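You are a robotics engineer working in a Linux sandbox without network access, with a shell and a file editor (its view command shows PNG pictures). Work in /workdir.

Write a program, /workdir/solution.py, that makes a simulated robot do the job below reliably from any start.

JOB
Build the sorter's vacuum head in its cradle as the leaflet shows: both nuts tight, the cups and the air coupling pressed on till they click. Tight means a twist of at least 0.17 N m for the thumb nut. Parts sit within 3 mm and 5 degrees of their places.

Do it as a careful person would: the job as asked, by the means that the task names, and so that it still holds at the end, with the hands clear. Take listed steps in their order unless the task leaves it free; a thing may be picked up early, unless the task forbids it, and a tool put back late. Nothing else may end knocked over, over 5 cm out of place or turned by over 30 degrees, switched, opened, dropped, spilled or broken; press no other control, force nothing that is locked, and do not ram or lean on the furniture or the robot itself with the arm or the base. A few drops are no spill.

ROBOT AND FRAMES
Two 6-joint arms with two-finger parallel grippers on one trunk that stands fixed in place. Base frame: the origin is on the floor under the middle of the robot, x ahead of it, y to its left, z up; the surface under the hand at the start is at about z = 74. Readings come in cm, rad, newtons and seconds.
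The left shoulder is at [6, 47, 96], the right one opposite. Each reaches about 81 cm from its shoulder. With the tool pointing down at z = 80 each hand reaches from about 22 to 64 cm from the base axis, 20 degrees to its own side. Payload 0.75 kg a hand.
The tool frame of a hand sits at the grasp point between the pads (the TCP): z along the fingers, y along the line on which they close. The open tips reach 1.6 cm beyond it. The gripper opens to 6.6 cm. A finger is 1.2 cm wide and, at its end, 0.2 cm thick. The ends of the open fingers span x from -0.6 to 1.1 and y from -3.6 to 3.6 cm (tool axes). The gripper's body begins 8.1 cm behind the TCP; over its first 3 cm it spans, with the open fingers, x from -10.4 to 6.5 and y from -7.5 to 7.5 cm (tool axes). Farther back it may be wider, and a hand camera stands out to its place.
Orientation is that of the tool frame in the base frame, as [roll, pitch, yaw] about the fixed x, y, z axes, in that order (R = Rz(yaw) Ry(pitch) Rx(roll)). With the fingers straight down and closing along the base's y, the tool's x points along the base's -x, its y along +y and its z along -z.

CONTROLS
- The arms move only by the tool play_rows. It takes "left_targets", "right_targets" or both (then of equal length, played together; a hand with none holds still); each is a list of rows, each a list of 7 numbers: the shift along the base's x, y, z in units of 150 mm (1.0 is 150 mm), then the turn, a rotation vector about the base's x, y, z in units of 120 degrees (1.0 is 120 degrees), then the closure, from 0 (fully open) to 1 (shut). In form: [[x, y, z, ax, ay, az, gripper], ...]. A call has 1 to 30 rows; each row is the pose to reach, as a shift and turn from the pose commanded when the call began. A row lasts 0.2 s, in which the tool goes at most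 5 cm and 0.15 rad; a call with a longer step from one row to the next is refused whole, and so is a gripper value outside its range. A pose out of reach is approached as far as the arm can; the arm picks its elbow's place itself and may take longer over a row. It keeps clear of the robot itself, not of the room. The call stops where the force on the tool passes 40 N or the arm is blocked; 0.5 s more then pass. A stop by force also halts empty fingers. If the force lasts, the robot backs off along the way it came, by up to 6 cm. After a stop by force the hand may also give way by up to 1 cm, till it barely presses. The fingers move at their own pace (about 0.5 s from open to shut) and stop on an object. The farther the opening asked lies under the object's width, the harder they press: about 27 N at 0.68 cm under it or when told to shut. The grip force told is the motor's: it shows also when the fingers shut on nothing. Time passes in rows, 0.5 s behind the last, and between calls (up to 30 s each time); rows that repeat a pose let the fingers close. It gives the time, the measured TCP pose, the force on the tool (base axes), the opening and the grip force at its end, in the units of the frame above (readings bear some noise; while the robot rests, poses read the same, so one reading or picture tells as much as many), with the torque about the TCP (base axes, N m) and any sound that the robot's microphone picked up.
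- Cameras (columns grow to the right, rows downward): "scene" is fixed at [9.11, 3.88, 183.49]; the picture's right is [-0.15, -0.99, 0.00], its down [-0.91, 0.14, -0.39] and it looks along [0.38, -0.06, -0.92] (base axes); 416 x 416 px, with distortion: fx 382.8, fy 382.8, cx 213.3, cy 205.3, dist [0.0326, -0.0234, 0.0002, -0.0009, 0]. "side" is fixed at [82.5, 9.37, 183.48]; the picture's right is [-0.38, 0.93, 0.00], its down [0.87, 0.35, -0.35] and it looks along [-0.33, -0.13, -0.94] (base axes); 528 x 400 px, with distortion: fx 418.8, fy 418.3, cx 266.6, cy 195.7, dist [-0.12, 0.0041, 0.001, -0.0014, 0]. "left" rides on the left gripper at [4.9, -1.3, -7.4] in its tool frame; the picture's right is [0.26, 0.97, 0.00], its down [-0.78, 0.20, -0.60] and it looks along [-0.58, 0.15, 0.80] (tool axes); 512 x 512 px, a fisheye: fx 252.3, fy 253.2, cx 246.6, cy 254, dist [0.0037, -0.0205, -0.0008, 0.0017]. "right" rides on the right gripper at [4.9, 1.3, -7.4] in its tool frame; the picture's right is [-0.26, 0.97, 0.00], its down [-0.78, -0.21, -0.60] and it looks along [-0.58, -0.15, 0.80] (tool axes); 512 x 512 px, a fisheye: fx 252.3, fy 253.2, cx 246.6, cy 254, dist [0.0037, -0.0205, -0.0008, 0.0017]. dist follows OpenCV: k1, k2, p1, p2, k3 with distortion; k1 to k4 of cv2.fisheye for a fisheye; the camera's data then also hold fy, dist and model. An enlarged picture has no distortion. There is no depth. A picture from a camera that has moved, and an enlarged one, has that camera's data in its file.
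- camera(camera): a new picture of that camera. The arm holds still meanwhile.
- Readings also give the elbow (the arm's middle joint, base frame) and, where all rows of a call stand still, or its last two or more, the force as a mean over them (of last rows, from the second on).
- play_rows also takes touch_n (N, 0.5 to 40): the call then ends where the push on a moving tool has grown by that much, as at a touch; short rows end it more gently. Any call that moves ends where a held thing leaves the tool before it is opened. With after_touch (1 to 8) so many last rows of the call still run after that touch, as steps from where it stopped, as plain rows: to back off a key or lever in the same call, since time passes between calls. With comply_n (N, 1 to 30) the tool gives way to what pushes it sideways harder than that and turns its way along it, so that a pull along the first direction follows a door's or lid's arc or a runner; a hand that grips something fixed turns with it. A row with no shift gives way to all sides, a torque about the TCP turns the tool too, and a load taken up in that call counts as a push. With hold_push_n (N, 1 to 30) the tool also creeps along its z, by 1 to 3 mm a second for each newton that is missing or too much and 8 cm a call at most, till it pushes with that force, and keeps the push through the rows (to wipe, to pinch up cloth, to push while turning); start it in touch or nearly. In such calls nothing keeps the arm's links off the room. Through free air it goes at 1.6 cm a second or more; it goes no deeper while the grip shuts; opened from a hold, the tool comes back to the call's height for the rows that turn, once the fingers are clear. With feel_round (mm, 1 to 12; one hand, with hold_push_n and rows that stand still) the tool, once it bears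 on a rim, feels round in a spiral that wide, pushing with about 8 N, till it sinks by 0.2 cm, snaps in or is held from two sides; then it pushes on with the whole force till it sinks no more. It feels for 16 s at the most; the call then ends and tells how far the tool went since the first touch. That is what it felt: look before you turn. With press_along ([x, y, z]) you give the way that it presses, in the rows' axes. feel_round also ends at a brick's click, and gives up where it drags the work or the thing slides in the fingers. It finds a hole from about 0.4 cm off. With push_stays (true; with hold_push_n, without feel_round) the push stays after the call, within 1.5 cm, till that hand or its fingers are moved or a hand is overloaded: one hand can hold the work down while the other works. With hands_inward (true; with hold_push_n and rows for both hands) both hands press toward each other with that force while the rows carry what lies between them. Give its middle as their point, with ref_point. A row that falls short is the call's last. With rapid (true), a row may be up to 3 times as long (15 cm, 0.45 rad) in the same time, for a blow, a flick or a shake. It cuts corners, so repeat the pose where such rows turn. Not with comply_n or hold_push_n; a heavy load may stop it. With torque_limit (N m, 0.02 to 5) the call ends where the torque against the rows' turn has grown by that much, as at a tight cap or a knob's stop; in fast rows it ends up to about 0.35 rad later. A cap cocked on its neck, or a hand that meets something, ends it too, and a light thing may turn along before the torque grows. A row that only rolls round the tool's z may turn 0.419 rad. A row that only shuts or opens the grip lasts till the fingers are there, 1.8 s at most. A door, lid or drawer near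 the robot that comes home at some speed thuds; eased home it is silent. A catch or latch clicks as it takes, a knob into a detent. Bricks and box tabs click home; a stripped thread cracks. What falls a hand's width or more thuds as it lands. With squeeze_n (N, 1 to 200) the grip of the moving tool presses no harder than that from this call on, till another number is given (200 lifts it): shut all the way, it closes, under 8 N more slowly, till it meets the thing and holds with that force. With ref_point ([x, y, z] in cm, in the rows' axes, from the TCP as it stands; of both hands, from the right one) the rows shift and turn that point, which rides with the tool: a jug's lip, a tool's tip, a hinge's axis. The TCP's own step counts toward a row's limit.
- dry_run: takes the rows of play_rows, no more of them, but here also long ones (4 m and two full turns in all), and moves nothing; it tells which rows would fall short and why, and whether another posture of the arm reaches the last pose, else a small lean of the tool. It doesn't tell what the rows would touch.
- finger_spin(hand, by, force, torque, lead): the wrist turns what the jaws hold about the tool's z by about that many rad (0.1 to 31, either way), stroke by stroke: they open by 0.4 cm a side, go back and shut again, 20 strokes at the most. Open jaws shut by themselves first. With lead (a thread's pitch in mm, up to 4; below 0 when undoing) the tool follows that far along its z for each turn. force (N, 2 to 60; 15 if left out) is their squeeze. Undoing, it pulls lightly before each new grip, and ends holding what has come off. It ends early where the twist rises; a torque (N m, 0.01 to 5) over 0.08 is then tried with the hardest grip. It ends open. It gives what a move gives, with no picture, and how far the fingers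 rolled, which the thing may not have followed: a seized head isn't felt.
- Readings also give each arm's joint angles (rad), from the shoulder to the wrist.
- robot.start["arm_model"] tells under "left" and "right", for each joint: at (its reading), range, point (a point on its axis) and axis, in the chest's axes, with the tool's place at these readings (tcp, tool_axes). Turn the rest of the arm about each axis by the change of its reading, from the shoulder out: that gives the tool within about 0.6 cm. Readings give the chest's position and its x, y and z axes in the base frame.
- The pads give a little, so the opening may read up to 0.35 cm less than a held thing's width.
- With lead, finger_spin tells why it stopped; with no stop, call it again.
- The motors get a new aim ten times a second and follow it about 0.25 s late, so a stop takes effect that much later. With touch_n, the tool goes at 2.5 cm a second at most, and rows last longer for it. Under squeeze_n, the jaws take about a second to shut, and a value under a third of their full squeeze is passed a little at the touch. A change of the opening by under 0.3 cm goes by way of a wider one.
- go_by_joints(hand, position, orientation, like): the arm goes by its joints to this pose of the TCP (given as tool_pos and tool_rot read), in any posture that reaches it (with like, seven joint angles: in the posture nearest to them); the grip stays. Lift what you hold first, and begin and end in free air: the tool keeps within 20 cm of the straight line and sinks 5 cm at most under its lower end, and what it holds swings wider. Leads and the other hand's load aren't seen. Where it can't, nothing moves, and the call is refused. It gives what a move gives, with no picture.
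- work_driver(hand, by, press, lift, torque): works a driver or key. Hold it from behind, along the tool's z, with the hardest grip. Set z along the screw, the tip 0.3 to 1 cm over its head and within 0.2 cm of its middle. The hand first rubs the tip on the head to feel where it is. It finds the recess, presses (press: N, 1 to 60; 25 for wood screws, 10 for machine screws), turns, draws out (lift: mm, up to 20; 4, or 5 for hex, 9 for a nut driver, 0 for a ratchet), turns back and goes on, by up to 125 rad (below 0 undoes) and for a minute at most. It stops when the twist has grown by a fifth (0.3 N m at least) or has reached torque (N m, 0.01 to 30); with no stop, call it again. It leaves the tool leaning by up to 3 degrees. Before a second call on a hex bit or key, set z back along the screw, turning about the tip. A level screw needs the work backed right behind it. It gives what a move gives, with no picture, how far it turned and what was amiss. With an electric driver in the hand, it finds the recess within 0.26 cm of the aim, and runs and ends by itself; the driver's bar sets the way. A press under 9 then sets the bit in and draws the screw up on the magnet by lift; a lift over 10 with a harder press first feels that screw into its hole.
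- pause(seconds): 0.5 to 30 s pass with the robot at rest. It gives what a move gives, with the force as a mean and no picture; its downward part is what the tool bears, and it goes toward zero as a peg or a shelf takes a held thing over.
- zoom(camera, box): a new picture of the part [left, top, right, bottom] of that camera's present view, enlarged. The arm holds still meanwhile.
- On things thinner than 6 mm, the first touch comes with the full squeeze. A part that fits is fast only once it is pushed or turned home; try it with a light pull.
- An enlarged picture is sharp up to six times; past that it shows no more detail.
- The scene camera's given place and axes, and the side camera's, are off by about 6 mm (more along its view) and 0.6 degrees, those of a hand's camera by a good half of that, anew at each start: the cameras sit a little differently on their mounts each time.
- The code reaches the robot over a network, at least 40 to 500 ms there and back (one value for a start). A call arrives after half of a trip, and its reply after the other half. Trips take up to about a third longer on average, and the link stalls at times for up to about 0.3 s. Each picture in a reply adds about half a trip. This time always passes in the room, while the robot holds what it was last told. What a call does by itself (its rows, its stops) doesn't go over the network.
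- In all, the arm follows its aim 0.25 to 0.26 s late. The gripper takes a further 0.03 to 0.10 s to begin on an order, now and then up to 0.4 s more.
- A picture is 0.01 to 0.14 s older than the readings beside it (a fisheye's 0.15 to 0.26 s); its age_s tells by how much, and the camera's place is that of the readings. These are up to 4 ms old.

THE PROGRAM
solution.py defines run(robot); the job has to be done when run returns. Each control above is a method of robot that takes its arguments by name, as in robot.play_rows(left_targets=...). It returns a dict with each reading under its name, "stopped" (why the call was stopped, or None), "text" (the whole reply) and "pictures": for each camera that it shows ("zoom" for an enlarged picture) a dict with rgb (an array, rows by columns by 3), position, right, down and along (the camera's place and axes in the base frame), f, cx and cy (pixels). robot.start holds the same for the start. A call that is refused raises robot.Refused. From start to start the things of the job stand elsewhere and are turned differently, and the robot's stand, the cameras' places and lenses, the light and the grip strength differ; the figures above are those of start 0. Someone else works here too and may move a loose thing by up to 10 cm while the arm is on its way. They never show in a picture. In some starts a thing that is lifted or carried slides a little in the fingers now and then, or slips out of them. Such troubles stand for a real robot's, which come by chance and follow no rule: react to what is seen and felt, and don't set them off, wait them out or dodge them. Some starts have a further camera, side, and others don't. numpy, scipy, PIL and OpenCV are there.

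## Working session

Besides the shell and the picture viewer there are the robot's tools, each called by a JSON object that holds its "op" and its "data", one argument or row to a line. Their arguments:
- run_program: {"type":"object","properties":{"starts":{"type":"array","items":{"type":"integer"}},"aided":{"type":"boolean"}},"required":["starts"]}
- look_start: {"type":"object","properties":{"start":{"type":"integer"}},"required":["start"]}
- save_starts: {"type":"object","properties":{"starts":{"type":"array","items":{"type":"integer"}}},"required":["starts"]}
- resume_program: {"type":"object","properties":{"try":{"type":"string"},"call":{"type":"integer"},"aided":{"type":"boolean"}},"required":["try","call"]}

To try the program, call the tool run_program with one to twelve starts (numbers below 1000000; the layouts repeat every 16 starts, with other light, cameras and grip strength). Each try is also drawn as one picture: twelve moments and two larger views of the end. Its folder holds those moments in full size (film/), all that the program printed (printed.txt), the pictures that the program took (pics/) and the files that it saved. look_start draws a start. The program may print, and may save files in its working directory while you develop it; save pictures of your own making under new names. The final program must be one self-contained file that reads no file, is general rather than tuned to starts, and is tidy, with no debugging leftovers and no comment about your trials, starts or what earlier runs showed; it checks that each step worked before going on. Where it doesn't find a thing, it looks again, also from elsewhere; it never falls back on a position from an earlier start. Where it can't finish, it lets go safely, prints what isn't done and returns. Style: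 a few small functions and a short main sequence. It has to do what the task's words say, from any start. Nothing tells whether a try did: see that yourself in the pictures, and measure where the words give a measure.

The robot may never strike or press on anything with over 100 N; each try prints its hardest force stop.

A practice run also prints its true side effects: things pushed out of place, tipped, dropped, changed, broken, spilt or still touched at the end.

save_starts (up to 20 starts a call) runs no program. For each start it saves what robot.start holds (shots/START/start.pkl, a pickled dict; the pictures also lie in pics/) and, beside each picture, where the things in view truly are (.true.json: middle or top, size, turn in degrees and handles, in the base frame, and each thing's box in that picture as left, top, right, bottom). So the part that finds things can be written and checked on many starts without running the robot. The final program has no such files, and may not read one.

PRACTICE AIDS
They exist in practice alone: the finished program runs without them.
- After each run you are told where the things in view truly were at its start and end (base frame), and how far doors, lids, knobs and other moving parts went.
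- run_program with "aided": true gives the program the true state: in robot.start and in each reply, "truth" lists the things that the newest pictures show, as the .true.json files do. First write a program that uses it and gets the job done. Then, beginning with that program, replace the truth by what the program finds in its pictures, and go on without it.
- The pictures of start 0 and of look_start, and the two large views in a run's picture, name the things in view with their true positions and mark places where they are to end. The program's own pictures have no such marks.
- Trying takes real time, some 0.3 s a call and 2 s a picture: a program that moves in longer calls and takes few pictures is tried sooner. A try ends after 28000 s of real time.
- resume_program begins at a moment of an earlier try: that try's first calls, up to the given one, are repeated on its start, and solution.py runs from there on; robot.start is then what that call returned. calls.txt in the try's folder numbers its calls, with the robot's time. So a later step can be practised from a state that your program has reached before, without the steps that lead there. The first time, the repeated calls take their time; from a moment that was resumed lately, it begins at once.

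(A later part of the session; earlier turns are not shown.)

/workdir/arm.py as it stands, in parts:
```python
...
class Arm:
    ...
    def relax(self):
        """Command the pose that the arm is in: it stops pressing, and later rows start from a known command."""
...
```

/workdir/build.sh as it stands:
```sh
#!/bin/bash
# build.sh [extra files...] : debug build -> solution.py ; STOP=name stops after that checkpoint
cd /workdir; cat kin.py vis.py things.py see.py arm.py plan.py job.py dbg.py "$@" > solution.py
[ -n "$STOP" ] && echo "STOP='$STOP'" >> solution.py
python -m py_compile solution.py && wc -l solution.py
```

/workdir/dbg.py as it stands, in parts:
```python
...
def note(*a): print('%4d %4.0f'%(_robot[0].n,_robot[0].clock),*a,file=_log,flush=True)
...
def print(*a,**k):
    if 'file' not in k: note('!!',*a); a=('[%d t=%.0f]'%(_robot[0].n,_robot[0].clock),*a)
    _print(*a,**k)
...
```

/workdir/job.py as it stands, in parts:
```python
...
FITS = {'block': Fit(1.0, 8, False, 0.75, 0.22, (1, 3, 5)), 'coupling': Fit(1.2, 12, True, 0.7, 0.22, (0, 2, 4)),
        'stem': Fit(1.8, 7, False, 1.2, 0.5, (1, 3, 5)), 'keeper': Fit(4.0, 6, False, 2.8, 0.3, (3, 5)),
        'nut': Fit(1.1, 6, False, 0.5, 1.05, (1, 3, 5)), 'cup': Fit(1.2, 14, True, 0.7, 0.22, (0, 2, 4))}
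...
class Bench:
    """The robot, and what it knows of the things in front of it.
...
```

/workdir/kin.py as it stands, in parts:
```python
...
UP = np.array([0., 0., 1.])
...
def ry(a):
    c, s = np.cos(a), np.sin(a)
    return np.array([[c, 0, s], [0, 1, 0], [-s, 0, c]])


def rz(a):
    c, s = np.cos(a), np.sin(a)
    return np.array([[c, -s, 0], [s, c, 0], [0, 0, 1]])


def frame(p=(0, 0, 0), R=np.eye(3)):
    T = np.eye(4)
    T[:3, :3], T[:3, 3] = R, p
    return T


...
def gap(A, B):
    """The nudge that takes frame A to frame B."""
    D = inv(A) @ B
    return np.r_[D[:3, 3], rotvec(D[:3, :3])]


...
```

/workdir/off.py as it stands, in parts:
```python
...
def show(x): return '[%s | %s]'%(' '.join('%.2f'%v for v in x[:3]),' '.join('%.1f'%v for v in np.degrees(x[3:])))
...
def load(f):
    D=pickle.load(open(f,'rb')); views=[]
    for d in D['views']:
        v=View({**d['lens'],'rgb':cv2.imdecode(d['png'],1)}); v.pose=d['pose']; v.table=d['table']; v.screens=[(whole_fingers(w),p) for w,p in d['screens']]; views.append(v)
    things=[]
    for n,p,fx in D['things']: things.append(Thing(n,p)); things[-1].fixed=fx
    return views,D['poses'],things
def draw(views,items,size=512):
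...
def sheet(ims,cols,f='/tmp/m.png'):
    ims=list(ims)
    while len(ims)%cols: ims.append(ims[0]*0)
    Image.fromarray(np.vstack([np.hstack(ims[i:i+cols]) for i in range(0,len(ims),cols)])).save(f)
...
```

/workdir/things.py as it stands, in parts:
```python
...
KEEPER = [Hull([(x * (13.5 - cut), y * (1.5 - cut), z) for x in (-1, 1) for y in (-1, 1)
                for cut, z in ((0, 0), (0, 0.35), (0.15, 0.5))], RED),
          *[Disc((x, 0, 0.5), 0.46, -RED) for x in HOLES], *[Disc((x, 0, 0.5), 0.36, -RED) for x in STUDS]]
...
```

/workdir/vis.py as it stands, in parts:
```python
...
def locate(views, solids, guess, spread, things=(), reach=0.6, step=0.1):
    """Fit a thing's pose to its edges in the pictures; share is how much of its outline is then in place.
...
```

```bash
cd /workdir && export OMP_NUM_THREADS=1 && cat > k28.py <<'E'
exec(open('/workdir/off.py').read())
ims=[]
for f in ('runs/047_start52/o0221_measure.pkl','runs/047_start52/o0228_measure.pkl'):
    views,poses,things=load(f); seat=poses[1]; built=[t for t in things if t.fixed and t.name in FITS]
    guesses=[seat @ frame(13.5 * abs(slant) * UP, ry(slant)) for slant in (-0.25, -0.19, 0.19, 0.25)]
    fx=[locate(views,KEEPER,g,[0.2, 0.2, 0.3, 0.04, 0.04, 0.005],built,0.35) for g in guesses]
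    for x in fx: print('%.2f'%x.share,show(gap(seat,x.pose)))
    fx=[locate(views,KEEPER,g,[0.3, 0.3, 0.3, 0.04, 0.04, 0.015],built,0.6) for g in guesses]
    for x in fx: print('  wide %.2f'%x.share,show(gap(seat,x.pose)))
    ims.append(draw(views,[(KEEPER,max(fx,key=lambda x:x.share).pose)]))
sheet(ims,1)
E
python k28.py
```

```text
0.90 [-0.29 0.18 3.41 | 1.2 -14.5 0.6]
0.48 [-0.09 0.12 2.93 | -2.2 -11.4 -0.1]
0.22 [-0.07 0.20 2.89 | 0.2 9.9 0.8]
0.20 [0.15 0.18 3.31 | 0.0 11.0 0.8]
  wide 0.90 [-0.30 0.19 3.40 | 1.2 -14.5 0.7]
  wide 0.46 [-0.09 0.13 2.96 | -1.9 -11.5 0.0]
  wide 0.28 [-0.38 0.23 2.89 | -0.0 8.1 1.3]
  wide 0.31 [-0.09 0.20 3.24 | -0.3 9.1 1.5]
0.91 [-0.25 0.29 3.38 | 1.5 -14.7 0.4]
0.34 [-0.18 0.08 2.83 | -0.5 -9.6 -0.0]
0.14 [-0.10 -0.09 2.58 | 1.0 11.5 -0.1]
0.13 [0.02 0.06 3.46 | 0.3 12.6 -0.0]
  wide 0.91 [-0.25 0.29 3.37 | 1.4 -14.5 0.7]
  wide 0.33 [-0.19 0.12 2.81 | -0.6 -9.5 0.1]
  wide 0.13 [-0.13 -0.13 2.62 | 0.8 11.4 -0.3]
  wide 0.13 [0.10 0.06 3.35 | -0.7 11.2 0.4]
```

```bash
cd /workdir && cat > kp1.py <<'E'

# debug: go on from a moment after a checkpoint, as after a trouble
RESUME='/workdir/runs/047_start52/state0187.pkl'
_init4=Bench.__init__
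def _init5(s,robot):
    _init4(s,robot); robot.n=221
    for a in s.arms: a.reading=robot.start; a.closure=0.0; a.load[:]=0; a.relax()
Bench.__init__=_init5
_mount=Bench.mount
Bench.mount=lambda s,troubles,name,seat: _mount(s,troubles+(name=='keeper'),name,seat)
E
STOP=keeper ./build.sh kp1.py
```

```text
1671 solution.py
```

{"op": "resume_program", "data": {
  "try": "047_start52",
  "call": 221
}}

```text
start 52: the program ran to its end; ended at 576 s after 56 calls; force stops 0; side effects: none; picture: runs/048_start52/film.png
truly, at the start (base frame, cm): manifold block middle [44.0, 20.1, 76.4], turned -160.0 degrees; brass stem middle [63.0, -23.0, 77.3], turned -90.0 degrees; brass stem middle [63.0, -27.5, 77.3], turned -90.0 degrees; brass stem middle [63.0, -32.0, 77.3], turned -90.0 degrees; brass stem middle [63.0, -36.5, 77.3], turned -90.0 degrees; keeper plate middle [63.0, 33.0, 75.8], turned -90.0 degrees; suction cup middle [46.5, -1.4, 75.3], turned -42.0 degrees; suction cup middle [51.8, -7.1, 75.3], turned 40.0 degrees; suction cup middle [44.5, -40.3, 75.3], turned 83.0 degrees; suction cup middle [42.0, -12.6, 75.3], turned -170.0 degrees; thumb nut middle [51.8, -35.8, 75.1], turned 129.0 degrees; thumb nut middle [37.7, -28.7, 75.1], turned -159.0 degrees; air coupling middle [56.0, -30.8, 76.1], turned 78.0 degrees
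truly, at the end (base frame, cm): manifold block middle [59.0, 0.0, 77.6], turned -90.0 degrees; brass stem middle [57.0, 6.9, 78.9], turned 0.0 degrees; brass stem middle [57.0, 2.3, 78.9], turned -34.0 degrees; brass stem middle [57.0, -6.9, 78.9], turned -56.0 degrees; brass stem middle [57.0, -2.3, 78.9], turned -79.0 degrees; keeper plate middle [57.1, -0.1, 78.0], turned -90.0 degrees; suction cup middle [46.5, -1.4, 75.3], turned -42.0 degrees; suction cup middle [51.8, -7.1, 75.3], turned 40.0 degrees; suction cup middle [44.5, -40.3, 75.3], turned 83.0 degrees; suction cup middle [42.0, -12.6, 75.3], turned -170.0 degrees; thumb nut middle [51.8, -35.8, 75.1], turned 129.0 degrees; thumb nut middle [37.7, -28.7, 75.1], turned -159.0 degrees; air coupling middle [61.4, 0.0, 78.8], turned -162.0 degrees
```

```bash
cd /workdir && cut -c1-220 runs/048_start52/log.txt; cat > kp2.py <<'E'

# debug: the keeper is set down turned, about its first stem, in the first attempts
RESUME='/workdir/runs/047_start52/state0187.pkl'
_holding=holding; _tries=[0]; _ph=press_home
def holding(arm,pose):
    if arm.cargo.name=='keeper' and _tries[0]<len(YAWS):
        pose=pose@frame((-6.9,0,0),rz(np.radians(YAWS[_tries[0]])))@frame((6.9,0,0))
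    return _holding(arm,pose)
def press_home(*a):
    if a[0][0].cargo.name=='keeper': _tries[0]+=1
    return _ph(*a)
YAWS=[1.6,-1.6]
E
STOP=keeper ./build.sh kp2.py
```

```text
 187    0 resumed /workdir/runs/047_start52/state0187.pkl 25.34964174419399
 223  474 == done setup real 521
 223  474 == done block real 521
 223  474 == done coupling real 521
 223  474 == done stem real 521
 223  474 == done stem real 521
 223  474 == done stem real 521
 223  474 == done stem real 521
 228  483    base 0.59 [0.04 0.02 -0.00 | -0.0 0.0 -0.0]
 228  483    base 0.81 [0.07 0.03 0.02 | -0.0 0.0 0.0]
 228  483 seated keeper 0.93 [-0.24 0.29 3.39 | 1.6 -14.7 0.4]
 248  499 found cup [52.  -6.9 74. ] 0.95 up 1.0 yaw 0
 248  499 found cup [46.8 -1.2 74. ] 0.93 up 1.0 yaw 0
 248  499 found cup [ 42.3 -12.4  74. ] 0.94 up 1.0 yaw 0
 248  499 found cup [ 44.9 -39.8  74. ] 0.92 up 1.0 yaw 0
 248  499 found nut [ 38.1 -28.1  74. ] 0.88 up 1.0 yaw 0
 248  499 found nut [ 52.1 -35.4  74. ] 0.85 up 1.0 yaw 0
 248  499 route keeper [57.36  0.34 81.15] left tilt 48 [-25.  59.  56. -55.  54. -85.] -> [57.08  0.09 77.76] [ -28.   63.   44.  -34.   60. -104.] True 4.2
 251  519 inspect keeper [0.07 0.19 0.11 | 0.2 0.5 0.3] 0.99^ 0.96^ 0.85^ 0.78^ 0.71^
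 255  526 down l [0.12 0.13 0.39 | -0.4 -0.3 -0.0] F [-5  3  2] w 4.42 
 256  528 shut l [-0.04 -0.01 0.35 | -0.3 -0.3 -0.5] F [-7  6  5] w 2.94 
 262  540    base 0.80 [0.18 -0.01 -0.04 | -0.0 -0.0 -0.0]
 262  540    base 0.89 [0.12 -0.02 0.02 | -0.0 -0.0 -0.0]
 262  540 line_up 0.90 [0.14 0.01 -0.13 | 0.2 0.3 0.2] seat [-1.36 -0.38 6.99 | 0.2 0.3 0.1]
 264  545 near l [-0.09 0.04 -0.04 | -0.2 -0.0 -0.2] F [-13  -3   0] w 2.94 
 266  551 pressed l [0.05 0.02 0.28 | -0.4 -0.7 -0.0] F [15  4 -1] w 2.94 
 268  551    base 0.82 [0.10 0.03 0.00 | 0.0 0.1 -0.1]
 268  551    base 0.84 [0.19 0.02 0.06 | -0.0 0.0 0.0]
 268  551 line_up 0.93 [-0.00 0.02 -0.05 | 1.5 0.5 0.0] seat [0.02 0.06 0.23 | 1.7 -0.3 -0.0]
 268  551 straight True
 274  559    base 0.80 [0.11 0.07 0.10 | 0.0 -0.0 0.0]
 274  559    base 0.80 [0.15 0.01 0.15 | -0.0 0.0 0.1]
 274  559 seated keeper 0.82 [0.02 0.06 -0.07 | 0.4 -0.1 0.1]
 274  559 == done keeper real 646
 274  559 times {'go_by_joints': (4, 8), 'play_rows': (22, 74), 'camera': (11, 19), 'zoom': (16, 17)} real 646 cpu 11
1673 solution.py
```

{"op": "resume_program", "data": {
  "try": "047_start52",
  "call": 187
}}

```text
start 52: the program ran to its end; ended at 556 s after 71 calls; force stops 0; side effects: none; picture: runs/049_start52/film.png
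truly, at the start (base frame, cm): manifold block middle [44.0, 20.1, 76.4], turned -160.0 degrees; brass stem middle [63.0, -23.0, 77.3], turned -90.0 degrees; brass stem middle [63.0, -27.5, 77.3], turned -90.0 degrees; brass stem middle [63.0, -32.0, 77.3], turned -90.0 degrees; brass stem middle [63.0, -36.5, 77.3], turned -90.0 degrees; keeper plate middle [63.0, 33.0, 75.8], turned -90.0 degrees; suction cup middle [46.5, -1.4, 75.3], turned -42.0 degrees; suction cup middle [51.8, -7.1, 75.3], turned 40.0 degrees; suction cup middle [44.5, -40.3, 75.3], turned 83.0 degrees; suction cup middle [42.0, -12.6, 75.3], turned -170.0 degrees; thumb nut middle [51.8, -35.8, 75.1], turned 129.0 degrees; thumb nut middle [37.7, -28.7, 75.1], turned -159.0 degrees; air coupling middle [56.0, -30.8, 76.1], turned 78.0 degrees
truly, at the end (base frame, cm): manifold block middle [59.1, 0.0, 77.6], turned -90.0 degrees; brass stem middle [57.1, 6.9, 78.9], turned -11.0 degrees; brass stem middle [57.1, 2.3, 78.9], turned -34.0 degrees; brass stem middle [57.1, -6.9, 78.9], turned -56.0 degrees; brass stem middle [57.1, -2.3, 78.9], turned -79.0 degrees; keeper plate middle [57.1, 0.0, 78.0], turned -90.0 degrees; suction cup middle [46.5, -1.4, 75.3], turned -42.0 degrees; suction cup middle [51.8, -7.1, 75.3], turned 40.0 degrees; suction cup middle [44.5, -40.3, 75.3], turned 83.0 degrees; suction cup middle [42.0, -12.6, 75.3], turned -170.0 degrees; thumb nut middle [51.8, -35.8, 75.1], turned 129.0 degrees; thumb nut middle [37.7, -28.7, 75.1], turned -159.0 degrees; air coupling middle [61.5, 0.0, 78.8], turned -162.0 degrees
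```

```bash
cd /workdir && grep -v -E "base|== done (stem|setup|block|coupling)" runs/049_start52/log.txt | cut -c1-200
```

```text
 187    0 resumed /workdir/runs/047_start52/state0187.pkl 0.047416573867738815
 187    0 route keeper [63.5  33.25 75.6 ] left tilt 33 [  5.  64.  46. -34.  76. -74.] -> [57.08  0.09 77.76] [ -28.   63.   44.  -34.   60. -104.] True 4.5
 192  415 inspect keeper [-0.49 0.05 -0.01 | -0.0 -0.0 -0.3] 0.98^ 0.62^ 0.62^ 0.59^ 0.59^
 196  422 down l [0.25 0.15 0.14 | 0.1 -0.6 -0.1] F [-11  -1   3] w 4.38 
 197  424 shut l [0.33 0.17 0.14 | -0.0 -0.9 -0.1] F [-12  -1   4] w 2.94 
 203  437 line_up 0.91 [0.15 -0.30 -0.03 | -0.0 0.2 -1.7] seat [-1.51 -1.09 7.00 | 0.1 0.4 -2.2]
 205  442 near l [0.04 0.09 0.11 | -0.3 -0.2 1.9] F [-11  -2   1] w 2.94 
 207  448 pressed l [0.28 0.02 3.11 | 0.0 -1.1 1.3] F [-12  -2   0] w 2.94 
 209  448 line_up 0.75 [-0.13 0.01 0.84 | -4.1 -5.2 0.1] seat [0.04 0.23 3.95 | -3.2 -5.9 1.3]
 209  448 straight False
 210  456 lifted l [0.30 0.17 6.53 | -6.9 -1.1 1.8] F [ 3  1 -5] w 2.94 
 213  458 line_up 0.80 [-0.01 -0.06 -0.23 | 3.2 0.7 -0.1] seat [-1.44 -0.45 6.66 | 3.0 0.7 -1.3]
 215  463 near l [-0.18 -0.13 -0.06 | -0.1 -0.1 -1.6] F [-13  -3   2] w 2.94 
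 217  469 pressed l [-0.07 -0.03 2.12 | -0.2 -0.4 -1.3] F [-9 -2  0] w 2.94 
 219  469 line_up 0.76 [-0.04 0.13 -0.83 | 0.8 6.0 1.0] seat [-0.05 0.07 1.29 | 1.1 5.6 -0.4]
 219  469 straight False
 220  477 lifted l [0.04 0.08 6.86 | 5.0 2.6 -0.3] F [ 6  2 -5] w 2.94 
 223  478 line_up 0.74 [-0.02 -0.18 0.14 | -0.2 -0.4 -0.2] seat [-1.87 -0.22 7.18 | 0.0 -0.1 0.2]
 225  488 near l [-0.17 -0.09 -0.07 | 0.3 0.0 -0.1] F [-11  -2   1] w 2.94 
 227  493 pressed l [0.12 -0.07 3.38 | -0.7 -0.4 0.5] F [-3 -1  0] w 2.94 
 229  493 line_up 0.76 [-0.03 0.18 1.24 | 0.4 -9.8 0.2] seat [0.09 0.23 4.62 | 0.2 -10.5 0.8]
 229  493 straight False
 230  500 lifted l [0.30 0.09 7.06 | -7.7 -7.3 0.8] F [ 1  1 -5] w 2.94 
 233  502 line_up 0.76 [-0.06 -0.08 0.05 | -0.1 0.0 -0.0] seat [-1.33 -0.28 7.93 | 0.2 -0.2 0.1]
 235  507 near l [-0.13 -0.01 -0.04 | -0.0 0.2 0.0] F [-14  -3   1] w 2.94 
 237  512 pressed l [0.18 -0.05 3.40 | -0.8 -1.0 0.4] F [-16  -2  -1] w 2.94 went: [0.06, 0.06, -1.0] / stopped in row 3 (left): SANK
 239  512 line_up 0.79 [0.00 0.09 0.90 | -4.1 -6.3 -0.1] seat [0.15 0.20 4.31 | -3.9 -7.5 0.3]
 239  512 straight False
 240  518 lifted l [0.26 0.01 6.70 | -8.5 -2.2 0.1] F [ 3  1 -5] w 2.94 
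 243  520 line_up 0.91 [0.05 0.13 -0.20 | 3.8 0.3 -0.0] seat [-1.45 0.04 7.01 | 3.9 -0.1 -0.1]
 245  525 near l [-0.08 -0.17 -0.07 | -0.1 0.2 0.0] F [-12  -2   0] w 2.94 
 247  530 pressed l [0.07 0.02 0.84 | -0.0 -0.6 -0.2] F [-14  -2   0] w 2.94 
 249  530 line_up 0.94 [0.01 0.02 -0.03 | 1.6 0.3 0.1] seat [0.04 0.09 0.81 | 2.0 -0.1 -0.1]
 249  530 straight True
 255  538 seated keeper 0.92 [-0.03 0.03 -0.05 | -0.2 0.0 -0.0]
 255  538 == done keeper real 715
 255  538 times {'play_rows': (39, 180), 'camera': (23, 49), 'go_by_joints': (6, 17)} real 715 cpu 31
```

```bash
cd /workdir && cat > miss.py <<'E'

# debug: the first attempt of each part is set off sideways
_holding=holding; _ph=press_home; _ins=insert; _off=[None]; _rng=[None]; _seen=set()
def insert(arms,seat,things):
    if _rng[0] is None: _rng[0]=np.random.default_rng(int(abs(_robot[0].start['pictures']['scene']['position'][0])*1000)+SEED)
    name=arms[0].cargo.name; key=(name,*np.round(seat[:2,3]/2)); _off[0]=None
    if key not in _seen and name in SIZE:
        _seen.add(key); a=_rng[0].uniform(0,6.283); r=_rng[0].uniform(*SIZE[name]); _off[0]=np.array([r*np.cos(a),r*np.sin(a),0]); note('MISS',name,_off[0])
    return _ins(arms,seat,things)
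def holding(arm,pose): return _holding(arm,pose if _off[0] is None else frame(_off[0])@pose)
def press_home(*a):
    _off[0]=None
    return _ph(*a)
SEED=0; SIZE=dict(block=(0.4,0.7),coupling=(0.35,0.7),stem=(0.2,0.5),keeper=(0.15,0.4),nut=(0.2,0.5),cup=(0.35,0.7))
E
./build.sh miss.py
```

```text
1674 solution.py
```

{"op": "run_program", "data": {
  "starts": [52,63,44,24,33,38,57,59]
}}

```text
start 52: the program ran to its end; ended at 2080 s after 959 calls; force stops 2, the hardest at 40 N; side effects: none; picture: runs/050_start52/film.png
truly, at the start (base frame, cm): manifold block middle [44.0, 20.1, 76.4], turned -160.0 degrees; brass stem middle [63.0, -23.0, 77.3], turned -90.0 degrees; brass stem middle [63.0, -27.5, 77.3], turned -90.0 degrees; brass stem middle [63.0, -32.0, 77.3], turned -90.0 degrees; brass stem middle [63.0, -36.5, 77.3], turned -90.0 degrees; keeper plate middle [63.0, 33.0, 75.8], turned -90.0 degrees; suction cup middle [46.5, -1.4, 75.3], turned -42.0 degrees; suction cup middle [51.8, -7.1, 75.3], turned 40.0 degrees; suction cup middle [44.5, -40.3, 75.3], turned 83.0 degrees; suction cup middle [42.0, -12.6, 75.3], turned -170.0 degrees; thumb nut middle [51.8, -35.8, 75.1], turned 129.0 degrees; thumb nut middle [37.7, -28.7, 75.1], turned -159.0 degrees; air coupling middle [56.0, -30.8, 76.1], turned 78.0 degrees
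truly, at the end (base frame, cm): manifold block middle [59.0, -0.1, 77.6], turned -90.0 degrees; brass stem middle [56.9, 6.8, 78.9], turned -10.0 degrees; brass stem middle [56.9, 2.2, 78.9], turned -33.0 degrees; brass stem middle [57.0, -7.0, 78.9], turned -55.0 degrees; brass stem middle [56.9, -2.4, 78.9], turned -78.0 degrees; keeper plate middle [56.9, -0.1, 78.0], turned -90.0 degrees; suction cup middle [56.9, -2.4, 81.9], turned -149.0 degrees; suction cup middle [57.0, -7.0, 81.9], turned -61.0 degrees; suction cup middle [56.9, 2.2, 81.9], turned -43.0 degrees; suction cup middle [56.9, 6.8, 81.9], turned -152.0 degrees; thumb nut middle [56.9, 11.7, 79.4], turned 145.0 degrees; thumb nut middle [57.0, -11.9, 79.4], turned 115.0 degrees; air coupling middle [61.4, -0.1, 78.8], turned 163.0 degrees
[69 t=142] the block is not to be seen at its place; trying again
[161 t=339] the right arm did not get there: stopped in row 4 (right hand): the force on the tool passed its limit at 40 N (the readings are from after the stop); the commanded pose is now the measured one; trying again
[675 t=1471] the cup has turned in the fingers; trying again
[796 t=1732] the cup has turned in the fingers; trying again
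[800 t=1743] the right arm did not get there: stopped in row 2 (right hand): the force on the tool passed its limit at 40 N (the readings are from after the stop); the commanded pose is now the measured one
[893 t=1947] the cup has turned in the fingers; trying again
[955 t=2063] The vacuum head is built.

start 63: the program ran to its end; ended at 1806 s after 913 calls; force stops 1, the hardest at 40 N; side effects: none; picture: runs/050_start63/film.png
truly, at the start (base frame, cm): manifold block middle [37.8, 20.4, 76.4], turned 78.0 degrees; brass stem middle [63.0, -23.0, 77.3], turned -90.0 degrees; brass stem middle [63.0, -27.5, 77.3], turned -90.0 degrees; brass stem middle [63.0, -32.0, 77.3], turned -90.0 degrees; brass stem middle [63.0, -36.5, 77.3], turned -90.0 degrees; keeper plate middle [63.0, 33.0, 75.8], turned -90.0 degrees; suction cup middle [74.3, -36.7, 75.3], turned -5.0 degrees; suction cup middle [48.9, -8.3, 75.3], turned -128.0 degrees; suction cup middle [65.1, -10.8, 75.3], turned -42.0 degrees; suction cup middle [34.8, -18.6, 75.3], turned 26.0 degrees; thumb nut middle [44.8, -41.1, 75.1], turned -114.0 degrees; thumb nut middle [48.9, 8.6, 75.1], turned -87.0 degrees; air coupling middle [48.3, -30.7, 76.1], turned 37.0 degrees
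truly, at the end (base frame, cm): manifold block middle [59.1, 0.1, 77.6], turned -90.0 degrees; brass stem middle [57.1, 2.4, 78.9], turned -37.0 degrees; brass stem middle [57.1, -6.8, 78.9], turned -57.0 degrees; brass stem middle [57.1, -2.2, 78.9], turned -56.0 degrees; keeper plate middle [57.0, 0.0, 78.0], turned -90.0 degrees; suction cup middle [57.1, 2.4, 81.9], turned 12.0 degrees; suction cup middle [57.1, 7.0, 81.9], turned -104.0 degrees; suction cup middle [57.1, -6.8, 81.9], turned 15.0 degrees; suction cup middle [57.1, -2.2, 81.9], turned -126.0 degrees; thumb nut middle [57.1, -11.7, 79.4], turned -147.0 degrees; thumb nut middle [57.1, 11.9, 79.4], turned -120.0 degrees; air coupling middle [61.5, 0.1, 78.8], turned -73.0 degrees
[591 t=1165] the cup has turned in the fingers; trying again
[650 t=1274] the left arm did not get there: stopped in row 4 (left hand): the force on the tool passed its limit at 40 N (the readings are from after the stop); the commanded pose is now the measured one; trying again
[742 t=1453] the cup has shifted in the fingers; trying again
[822 t=1618] the cup has turned in the fingers; trying again
[910 t=1791] The vacuum head is built.

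start 44: the program ran to its end; ended at 1452 s after 783 calls; force stops 2, the hardest at 40 N; side effects: none; picture: runs/050_start44/film.png
truly, at the start (base frame, cm): manifold block middle [38.8, 40.4, 76.4], turned 24.0 degrees; brass stem middle [63.0, -23.0, 77.3], turned -90.0 degrees; brass stem middle [63.0, -27.5, 77.3], turned -90.0 degrees; brass stem middle [63.0, -32.0, 77.3], turned -90.0 degrees; brass stem middle [63.0, -36.5, 77.3], turned -90.0 degrees; keeper plate middle [63.0, 33.0, 75.8], turned -90.0 degrees; suction cup middle [44.5, -36.9, 75.3], turned -28.0 degrees; suction cup middle [52.2, -32.8, 75.3], turned 84.0 degrees; suction cup middle [72.9, -40.6, 75.3], turned 78.0 degrees; suction cup middle [73.7, -47.1, 75.3], turned -66.0 degrees; thumb nut middle [45.1, -8.4, 75.1], turned 136.0 degrees; thumb nut middle [54.3, -25.8, 75.1], turned -144.0 degrees; air coupling middle [58.5, -19.1, 76.1], turned 110.0 degrees
truly, at the end (base frame, cm): manifold block middle [59.1, 0.0, 77.6], turned -90.0 degrees; brass stem middle [57.0, 6.9, 78.9], turned -11.0 degrees; brass stem middle [57.1, 2.4, 78.9], turned 9.0 degrees; brass stem middle [57.1, -2.3, 78.9], turned -34.0 degrees; brass stem middle [57.1, -6.8, 78.9], turned -56.0 degrees; keeper plate middle [57.0, 0.0, 78.0], turned -90.0 degrees; suction cup middle [57.1, -6.8, 81.9], turned -159.0 degrees; suction cup middle [57.1, -2.3, 81.9], turned -115.0 degrees; suction cup middle [57.0, 6.9, 81.9], turned 160.0 degrees; suction cup middle [57.1, 2.4, 81.9], turned -16.0 degrees; thumb nut middle [57.1, 11.8, 79.4], turned 115.0 degrees; thumb nut middle [57.1, -11.8, 79.4], turned -176.0 degrees; air coupling middle [61.5, 0.0, 78.8], turned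 145.0 degrees
[574 t=1071] the right arm did not get there: stopped in row 2 (right hand): the force on the tool passed its limit at 40 N (the readings are from after the stop); the commanded pose is now the measured one; trying again
[653 t=1205] the right arm did not get there: stopped in row 2 (right hand): the force on the tool passed its limit at 40 N (the readings are from after the stop); the commanded pose is now the measured one; trying again
[779 t=1437] The vacuum head is built.

start 24: the program ran to its end; ended at 1903 s after 963 calls; force stops 1, the hardest at 40 N; side effects: none; picture: runs/050_start24/film.png
truly, at the start (base frame, cm): manifold block middle [41.1, 41.1, 76.4], turned -115.0 degrees; brass stem middle [63.0, -23.0, 77.3], turned -90.0 degrees; brass stem middle [63.0, -27.5, 77.3], turned -90.0 degrees; brass stem middle [63.0, -32.0, 77.3], turned -90.0 degrees; brass stem middle [63.0, -36.5, 77.3], turned -90.0 degrees; keeper plate middle [63.0, 33.0, 75.8], turned -90.0 degrees; suction cup middle [70.3, -14.8, 75.3], turned 39.0 degrees; suction cup middle [48.8, -9.3, 75.3], turned 112.0 degrees; suction cup middle [40.3, -10.2, 75.3], turned -46.0 degrees; suction cup middle [43.7, -46.8, 75.3], turned -179.0 degrees; thumb nut middle [46.2, -39.0, 75.1], turned -25.0 degrees; thumb nut middle [67.9, -36.8, 75.1], turned 169.0 degrees; air coupling middle [45.7, -32.9, 76.1], turned -176.0 degrees
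truly, at the end (base frame, cm): manifold block middle [59.1, 0.0, 77.6], turned -90.0 degrees; brass stem middle [57.0, -2.3, 78.9], turned -57.0 degrees; brass stem middle [57.1, -6.9, 78.9], turned -63.0 degrees; brass stem middle [57.0, 2.3, 78.9], turned -142.0 degrees; keeper plate middle [57.0, 0.1, 78.0], turned -90.0 degrees; suction cup middle [57.1, -2.3, 81.9], turned 79.0 degrees; suction cup middle [57.0, 2.3, 81.9], turned -9.0 degrees; suction cup middle [57.0, 6.9, 81.9], turned -27.0 degrees; suction cup middle [67.0, 0.3, 75.1], turned -71.0 degrees; thumb nut middle [57.0, 11.8, 79.4], turned 14.0 degrees; thumb nut middle [57.1, -11.8, 79.4], turned 165.0 degrees; air coupling middle [61.5, 0.0, 78.8], turned 54.0 degrees
[113 t=235] the right arm did not get there: stopped in row 4 (right hand): the force on the tool passed its limit at 40 N (the readings are from after the stop); the commanded pose is now the measured one; trying again
[660 t=1388] the cup slipped out of the fingers; trying again
[714 t=1486] no way to take the cup to its place; trying again
[743 t=1532] no way to take the cup to its place; trying again
[787 t=1613] no way to take the cup to its place; trying again
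[831 t=1684] no way to take the cup to its place; trying again
[875 t=1756] no way to take the cup to its place; trying again
[919 t=1828] no way to take the cup to its place; trying again
[963 t=1902] The vacuum head is not finished: no way to take the cup to its place. Not fitted: 1 x cup.

start 33: the program ran to its end; ended at 1462 s after 748 calls; force stops 1, the hardest at 40 N; side effects: none; picture: runs/050_start33/film.png
truly, at the start (base frame, cm): manifold block middle [38.5, 10.1, 76.4], turned -155.0 degrees; brass stem middle [63.0, -23.0, 77.3], turned -90.0 degrees; brass stem middle [63.0, -27.5, 77.3], turned -90.0 degrees; brass stem middle [63.0, -32.0, 77.3], turned -90.0 degrees; brass stem middle [63.0, -36.5, 77.3], turned -90.0 degrees; keeper plate middle [63.0, 33.0, 75.8], turned -90.0 degrees; suction cup middle [67.9, -15.8, 75.3], turned -117.0 degrees; suction cup middle [48.8, -10.1, 75.3], turned -94.0 degrees; suction cup middle [60.0, -47.9, 75.3], turned -33.0 degrees; suction cup middle [72.5, -28.1, 75.3], turned -12.0 degrees; thumb nut middle [41.8, -21.5, 75.1], turned -39.0 degrees; thumb nut middle [42.4, -10.4, 75.1], turned -20.0 degrees; air coupling middle [31.7, -29.0, 76.1], turned 118.0 degrees
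truly, at the end (base frame, cm): manifold block middle [59.1, 0.1, 77.6], turned -90.0 degrees; brass stem middle [57.1, -6.8, 78.9], turned -80.0 degrees; brass stem middle [57.1, -2.2, 78.9], turned -60.0 degrees; brass stem middle [57.1, 2.4, 78.9], turned -127.0 degrees; brass stem middle [57.1, 7.0, 78.9], turned -125.0 degrees; keeper plate middle [57.0, 0.0, 78.0], turned -90.0 degrees; suction cup middle [57.1, 2.4, 81.9], turned -108.0 degrees; suction cup middle [57.1, 7.0, 81.9], turned 166.0 degrees; suction cup middle [57.1, -2.2, 81.9], turned -23.0 degrees; suction cup middle [57.1, -6.8, 81.9], turned -39.0 degrees; thumb nut middle [57.1, -11.7, 79.4], turned 120.0 degrees; thumb nut middle [57.1, 11.9, 79.4], turned -68.0 degrees; air coupling middle [61.5, 0.1, 78.8], turned -52.0 degrees
[67 t=122] the left arm did not get there: stopped in row 5 (left hand): the force on the tool passed its limit at 40 N (the readings are from after the stop); the commanded pose is now the measured one; trying again
[625 t=1214] the cup is not where it was; trying again
[745 t=1447] The vacuum head is built.

start 38: the program ran to its end; ended at 1555 s after 749 calls; force stops 1, the hardest at 40 N; side effects: none; picture: runs/050_start38/film.png
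truly, at the start (base frame, cm): manifold block middle [42.4, 18.1, 76.4], turned 73.0 degrees; brass stem middle [63.0, -23.0, 77.3], turned -90.0 degrees; brass stem middle [63.0, -27.5, 77.3], turned -90.0 degrees; brass stem middle [63.0, -32.0, 77.3], turned -90.0 degrees; brass stem middle [63.0, -36.5, 77.3], turned -90.0 degrees; keeper plate middle [63.0, 33.0, 75.8], turned -90.0 degrees; suction cup middle [50.1, -23.0, 75.3], turned -25.0 degrees; suction cup middle [50.4, -10.0, 75.3], turned -132.0 degrees; suction cup middle [72.6, -27.3, 75.3], turned -110.0 degrees; suction cup middle [33.2, -24.7, 75.3], turned -83.0 degrees; thumb nut middle [69.8, -18.6, 75.1], turned -6.0 degrees; thumb nut middle [54.6, -42.3, 75.1], turned 77.0 degrees; air coupling middle [64.5, -47.0, 74.9], turned -176.0 degrees
truly, at the end (base frame, cm): manifold block middle [59.0, 0.0, 77.6], turned -90.0 degrees; brass stem middle [57.0, -6.9, 78.9], turned -80.0 degrees; brass stem middle [57.0, -2.3, 78.9], turned -61.0 degrees; brass stem middle [57.0, 2.3, 78.9], turned -126.0 degrees; brass stem middle [57.0, 6.9, 78.9], turned -123.0 degrees; keeper plate middle [57.0, 0.0, 78.0], turned -90.0 degrees; suction cup middle [57.0, 6.9, 81.9], turned -92.0 degrees; suction cup middle [57.0, -2.3, 81.9], turned -102.0 degrees; suction cup middle [57.0, 2.3, 81.9], turned -86.0 degrees; suction cup middle [57.0, -6.9, 81.9], turned 156.0 degrees; thumb nut middle [57.1, -11.8, 79.4], turned 0.0 degrees; thumb nut middle [57.0, 11.8, 79.4], turned -24.0 degrees; air coupling middle [61.4, 0.0, 78.8], turned 40.0 degrees
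[593 t=1221] the cup has turned in the fingers; trying again
[596 t=1228] the right arm did not get there: stopped in row 3 (right hand): the force on the tool passed its limit at 40 N (the readings are from after the stop); the commanded pose is now the measured one
[745 t=1539] The vacuum head is built.

start 57: the program ran to its end; ended at 1522 s after 750 calls; force stops 0; side effects: none; picture: runs/050_start57/film.png
truly, at the start (base frame, cm): manifold block middle [44.5, 35.7, 76.4], turned 111.0 degrees; brass stem middle [63.0, -23.0, 77.3], turned -90.0 degrees; brass stem middle [63.0, -27.5, 77.3], turned -90.0 degrees; brass stem middle [63.0, -32.0, 77.3], turned -90.0 degrees; brass stem middle [63.0, -36.5, 77.3], turned -90.0 degrees; keeper plate middle [63.0, 33.0, 75.8], turned -90.0 degrees; suction cup middle [35.5, -6.2, 75.3], turned 61.0 degrees; suction cup middle [46.8, -3.7, 75.3], turned 88.0 degrees; suction cup middle [53.2, -35.3, 75.3], turned -106.0 degrees; suction cup middle [41.6, -41.1, 75.3], turned 59.0 degrees; thumb nut middle [53.4, -29.1, 75.1], turned -128.0 degrees; thumb nut middle [68.7, -30.8, 75.1], turned -141.0 degrees; air coupling middle [75.2, -27.3, 76.1], turned 165.0 degrees
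truly, at the end (base frame, cm): manifold block middle [59.1, 0.1, 77.6], turned -90.0 degrees; brass stem middle [57.1, -2.2, 78.9], turned -78.0 degrees; brass stem middle [57.1, -6.8, 78.9], turned -68.0 degrees; brass stem middle [57.1, 2.4, 78.9], turned -124.0 degrees; brass stem middle [57.1, 7.0, 78.9], turned -122.0 degrees; keeper plate middle [57.0, 0.1, 78.0], turned -90.0 degrees; suction cup middle [57.1, -6.8, 81.9], turned 122.0 degrees; suction cup middle [57.1, 7.0, 81.9], turned 107.0 degrees; suction cup middle [57.1, 2.4, 81.9], turned 174.0 degrees; suction cup middle [57.1, -2.2, 81.9], turned -40.0 degrees; thumb nut middle [57.1, 11.9, 79.4], turned -122.0 degrees; thumb nut middle [57.1, -11.7, 79.4], turned -165.0 degrees; air coupling middle [61.5, 0.1, 78.8], turned -178.0 degrees
[571 t=1136] the cup has turned in the fingers; trying again
[747 t=1507] The vacuum head is built.

start 59: the program ran to its end; ended at 1641 s after 826 calls; force stops 1, the hardest at 40 N; side effects: none; picture: runs/050_start59/film.png
truly, at the start (base frame, cm): manifold block middle [41.1, 28.7, 76.4], turned 134.0 degrees; brass stem middle [63.0, -23.0, 77.3], turned -90.0 degrees; brass stem middle [63.0, -27.5, 77.3], turned -90.0 degrees; brass stem middle [63.0, -32.0, 77.3], turned -90.0 degrees; brass stem middle [63.0, -36.5, 77.3], turned -90.0 degrees; keeper plate middle [63.0, 33.0, 75.8], turned -90.0 degrees; suction cup middle [68.3, -32.7, 75.3], turned -43.0 degrees; suction cup middle [42.1, 3.9, 75.3], turned 33.0 degrees; suction cup middle [40.0, -16.9, 75.3], turned -156.0 degrees; suction cup middle [56.8, -19.2, 75.3], turned -36.0 degrees; thumb nut middle [32.8, -22.2, 75.1], turned 40.0 degrees; thumb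 nut middle [74.9, -36.2, 75.1], turned 114.0 degrees; air coupling middle [46.9, -8.3, 76.1], turned -12.0 degrees
truly, at the end (base frame, cm): manifold block middle [58.9, -0.1, 77.6], turned -90.0 degrees; brass stem middle [56.9, 6.8, 78.9], turned -11.0 degrees; brass stem middle [57.0, 2.2, 78.9], turned -5.0 degrees; brass stem middle [56.9, -2.4, 78.9], turned -39.0 degrees; brass stem middle [56.9, -7.0, 78.9], turned -57.0 degrees; keeper plate middle [56.9, -0.1, 78.0], turned -90.0 degrees; suction cup middle [56.9, -2.4, 81.9], turned -14.0 degrees; suction cup middle [56.9, 6.8, 81.9], turned 39.0 degrees; suction cup middle [57.0, 2.2, 81.9], turned -27.0 degrees; suction cup middle [56.9, -7.0, 81.9], turned -46.0 degrees; thumb nut middle [57.0, 11.7, 79.4], turned 39.0 degrees; thumb nut middle [56.9, -11.9, 79.4], turned 71.0 degrees; air coupling middle [61.3, -0.1, 78.8], turned -156.0 degrees
[81 t=155] the left arm did not get there: stopped in row 5 (left hand): the force on the tool passed its limit at 40 N (the readings are from after the stop); the commanded pose is now the measured one; trying again
[673 t=1324] the cup has turned in the fingers; trying again
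[822 t=1625] The vacuum head is built.
```

```bash
cd /workdir && for s in 52 24 33 59 44 63 38; do echo "=== $s"; grep -v -E " base | found |furnish" runs/050_start$s/log.txt | grep -B7 "force on the tool" | grep -E "MISS|near|pressed|line_up|lifted|straight|haul|!!" | sed 's/stopped in row 3 ([a-z]*): //; s/(the readings.*//' | cut -c1-150; done
```

```text
=== 52
 147  318 straight False
 148  321 lifted r [0.09 -0.43 4.65 | -0.5 -2.1 0.8] F [ 8  1 -4] w 1.66 
 151  322 line_up 0.81 [-0.00 -0.03 -0.01 | -0.0 0.1 0.0] seat [-1.27 -0.84 4.70 | -0.3 -0.2 0.2]
 153  327 near r [0.07 -0.06 -0.05 | -0.1 -0.1 0.1] F [-13   0   2] w 1.66 
 155  331 pressed r [0.49 -0.01 0.08 | -0.1 -1.0 0.1] F [ 6  0 -3] w 1.66 
 157  331 line_up 0.90 [-0.55 0.01 0.07 | -0.2 7.3 0.0] seat [-0.06 0.00 0.14 | -0.3 6.3 0.1]
 157  331 straight True
 161  339 !! the right arm did not get there: stopped in row 4 (right hand): the force on the tool passed its limit at 40 N 
 789 1710 line_up 0.80 [-0.38 0.06 -0.06 | 0.0 2.5 -0.0] seat [-1.92 -1.31 3.95 | 0.2 2.6 -0.6]
 791 1715 near r [0.45 -0.13 -0.15 | -0.0 0.2 0.2] F [-9 -1  2] w 2.53 
 793 1728 pressed r [0.86 -0.10 0.04 | -0.1 -2.6 -0.0] F [ 6  0 -2] w 2.46 went: [0.08, 0.11, -1.16] / SANK
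 795 1728 line_up 0.76 [-0.86 0.02 0.34 | -0.9 17.6 0.2] seat [-0.00 -0.06 0.34 | -0.9 14.9 0.1]
 795 1728 straight False
 796 1732 lifted r [-0.80 0.17 0.63 | -0.7 18.0 0.2] F [ 27   1 -17] w 2.46 
 796 1732 !! the cup has turned in the fingers; trying again
 800 1743 !! the right arm did not get there: stopped in row 2 (right hand): the force on the tool passed its limit at 40 N 
=== 24
 101  219 straight False
 102  222 lifted r [-0.50 0.48 3.69 | -0.5 10.5 -1.5] F [ 2  0 -4] w 1.65 
 105  223 line_up 0.88 [-0.05 -0.01 -0.05 | -1.0 -0.2 -0.0] seat [-1.16 -1.06 4.61 | -1.3 4.9 -0.4]
 107  227 near r [-0.03 -0.07 -0.04 | -1.3 4.8 -0.5] F [-12  -1   2] w 1.65 
 109  231 pressed r [0.33 -0.08 -0.03 | -1.0 3.7 -0.6] F [-1  0  3] w 1.65 
 111  231 line_up 0.77 [-0.44 0.10 0.10 | 1.8 7.6 -0.0] seat [-0.10 0.03 0.10 | 0.9 11.3 -0.8]
 111  231 straight False
 113  235 !! the right arm did not get there: stopped in row 4 (right hand): the force on the tool passed its limit at 40 N 
=== 33
  55   99 MISS block [ 0.53 -0.32  0.  ]
  60  110 line_up 0.84 [-0.15 0.01 -0.14 | -0.4 1.6 -0.3] seat [-2.08 -0.06 4.46 | -0.4 1.9 -0.2]
  62  114 near l [0.36 0.10 -0.04 | 0.2 -0.1 -0.1] F [-14  -2  -1] w 3.58 
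  64  118 pressed l [0.91 0.46 0.85 | 0.2 -2.1 -0.6] F [12  4 -6] w 3.58 
  65  119 haul l [-0.19 0.04 -0.12 | -0.0 0.0 -0.1] F [-15  10  -3] w 3.58 
  67  122 !! the left arm did not get there: stopped in row 5 (left hand): the force on the tool passed its limit at 40 N 
=== 59
  69  132 MISS block [ 0.14 -0.68  0.  ]
  74  142 line_up 0.88 [0.04 0.07 -0.00 | 0.1 -0.1 -0.2] seat [-1.72 -0.39 4.02 | -0.1 0.3 -0.4]
  76  147 near l [0.51 -0.11 0.00 | 0.0 0.1 0.1] F [-16  -3  -2] w 3.59 
  78  150 pressed l [1.17 -0.06 1.24 | -0.5 -1.8 0.2] F [-11  -3  -3] w 3.59 
  79  152 haul l [-0.02 0.09 -0.10 | 0.1 0.2 0.0] F [-14   8  -2] w 3.59 
  81  155 !! the left arm did not get there: stopped in row 5 (left hand): the force on the tool passed its limit at 40 N 
=== 44
 561 1041 MISS cup [0.61 0.26 0.  ]
 565 1051 line_up 0.86 [0.02 -0.02 0.11 | -0.3 0.9 -0.0] seat [-1.25 -0.31 4.52 | -0.6 0.8 0.5]
 567 1055 near r [0.48 -0.47 -0.02 | -0.2 -0.1 -0.1] F [-15   1   1] w 2.55 
 569 1065 pressed r [0.86 -0.11 0.06 | -0.1 -2.8 0.7] F [ 2 -1 -2] w 2.51 right hand out of reach, approached as far as the arm can: row 3 (row 3: joi
 571 1065 line_up 0.69 [-0.70 0.11 0.25 | 2.6 15.8 -0.3] seat [0.14 -0.05 0.28 | 2.3 13.1 0.5]
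 571 1065 straight False
 572 1069 lifted r [-0.42 -0.06 1.04 | 1.3 15.7 0.4] F [ 18  -1 -14] w 2.51 
 574 1071 !! the right arm did not get there: stopped in row 2 (right hand): the force on the tool passed its limit at 40 N 
 640 1179 MISS cup [0.57 0.2  0.  ]
 644 1190 line_up 0.79 [0.15 0.14 0.08 | 2.6 1.4 0.0] seat [-0.91 -0.37 4.69 | 2.5 0.9 0.7]
 646 1193 near r [0.61 -0.19 0.21 | -0.2 -0.3 0.2] F [-13   0   2] w 2.58 
 648 1201 pressed r [0.68 -0.09 -0.14 | 0.1 -2.7 0.6] F [1 0 0] w 2.55 went: [-0.09, -0.08, -1.34] / SANK
 650 1201 line_up 0.83 [-0.58 0.03 0.19 | -0.8 12.2 0.1] seat [0.09 -0.02 0.02 | -0.5 9.6 0.6]
 650 1201 straight False
 651 1203 lifted r [-0.59 0.03 0.55 | 0.1 12.6 0.5] F [ 24   0 -13] w 2.55 
 653 1205 !! the right arm did not get there: stopped in row 2 (right hand): the force on the tool passed its limit at 40 N 
=== 63
 641 1253 line_up 0.82 [-0.31 -0.07 -0.33 | 0.8 2.3 0.0] seat [-1.37 1.05 4.54 | 0.3 1.6 -0.2]
 643 1258 near l [0.14 0.08 0.38 | 0.3 -0.3 -0.2] F [-8  2  2] w 2.67 
 645 1266 pressed l [1.03 0.30 -0.12 | 0.7 -3.5 -0.7] F [ 0  1 -4] w 2.67 went: [0.41, -0.09, -1.16] / SANK
 647 1266 line_up 0.79 [-0.89 -0.01 0.59 | 1.0 19.6 -0.5] seat [0.15 -0.02 0.41 | 0.7 16.0 -1.2]
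 647 1266 straight False
 648 1271 lifted l [-0.47 -0.08 0.73 | -4.2 18.2 -1.3] F [ 20  -1 -18] w 2.67 
 650 1274 !! the left arm did not get there: stopped in row 4 (left hand): the force on the tool passed its limit at 40 N 
=== 38
 586 1202 line_up 0.70 [-0.01 0.06 0.12 | 1.0 1.3 -0.2] seat [-1.45 -0.80 4.65 | 0.9 1.3 -0.2]
 588 1208 near r [0.16 -0.09 -0.04 | -0.2 0.3 0.0] F [-15  -1   2] w 2.6 
 590 1215 pressed r [1.00 0.09 -0.07 | 0.3 -3.2 -0.6] F [10  0 -1] w 2.58 went: [0.14, 0.37, -1.25] / SANK
 592 1215 line_up 0.82 [-0.91 -0.02 0.18 | -0.1 18.4 -0.8] seat [0.09 0.02 0.05 | 0.2 15.2 -1.4]
 592 1215 straight False
 593 1221 lifted r [-0.69 -0.02 0.28 | -1.1 18.4 -1.6] F [ 24   1 -16] w 2.58 
 593 1221 !! the cup has turned in the fingers; trying again
 596 1228 !! the right arm did not get there: stopped in row 3 (right hand): the force on the tool passed its limit at 40 N 
```

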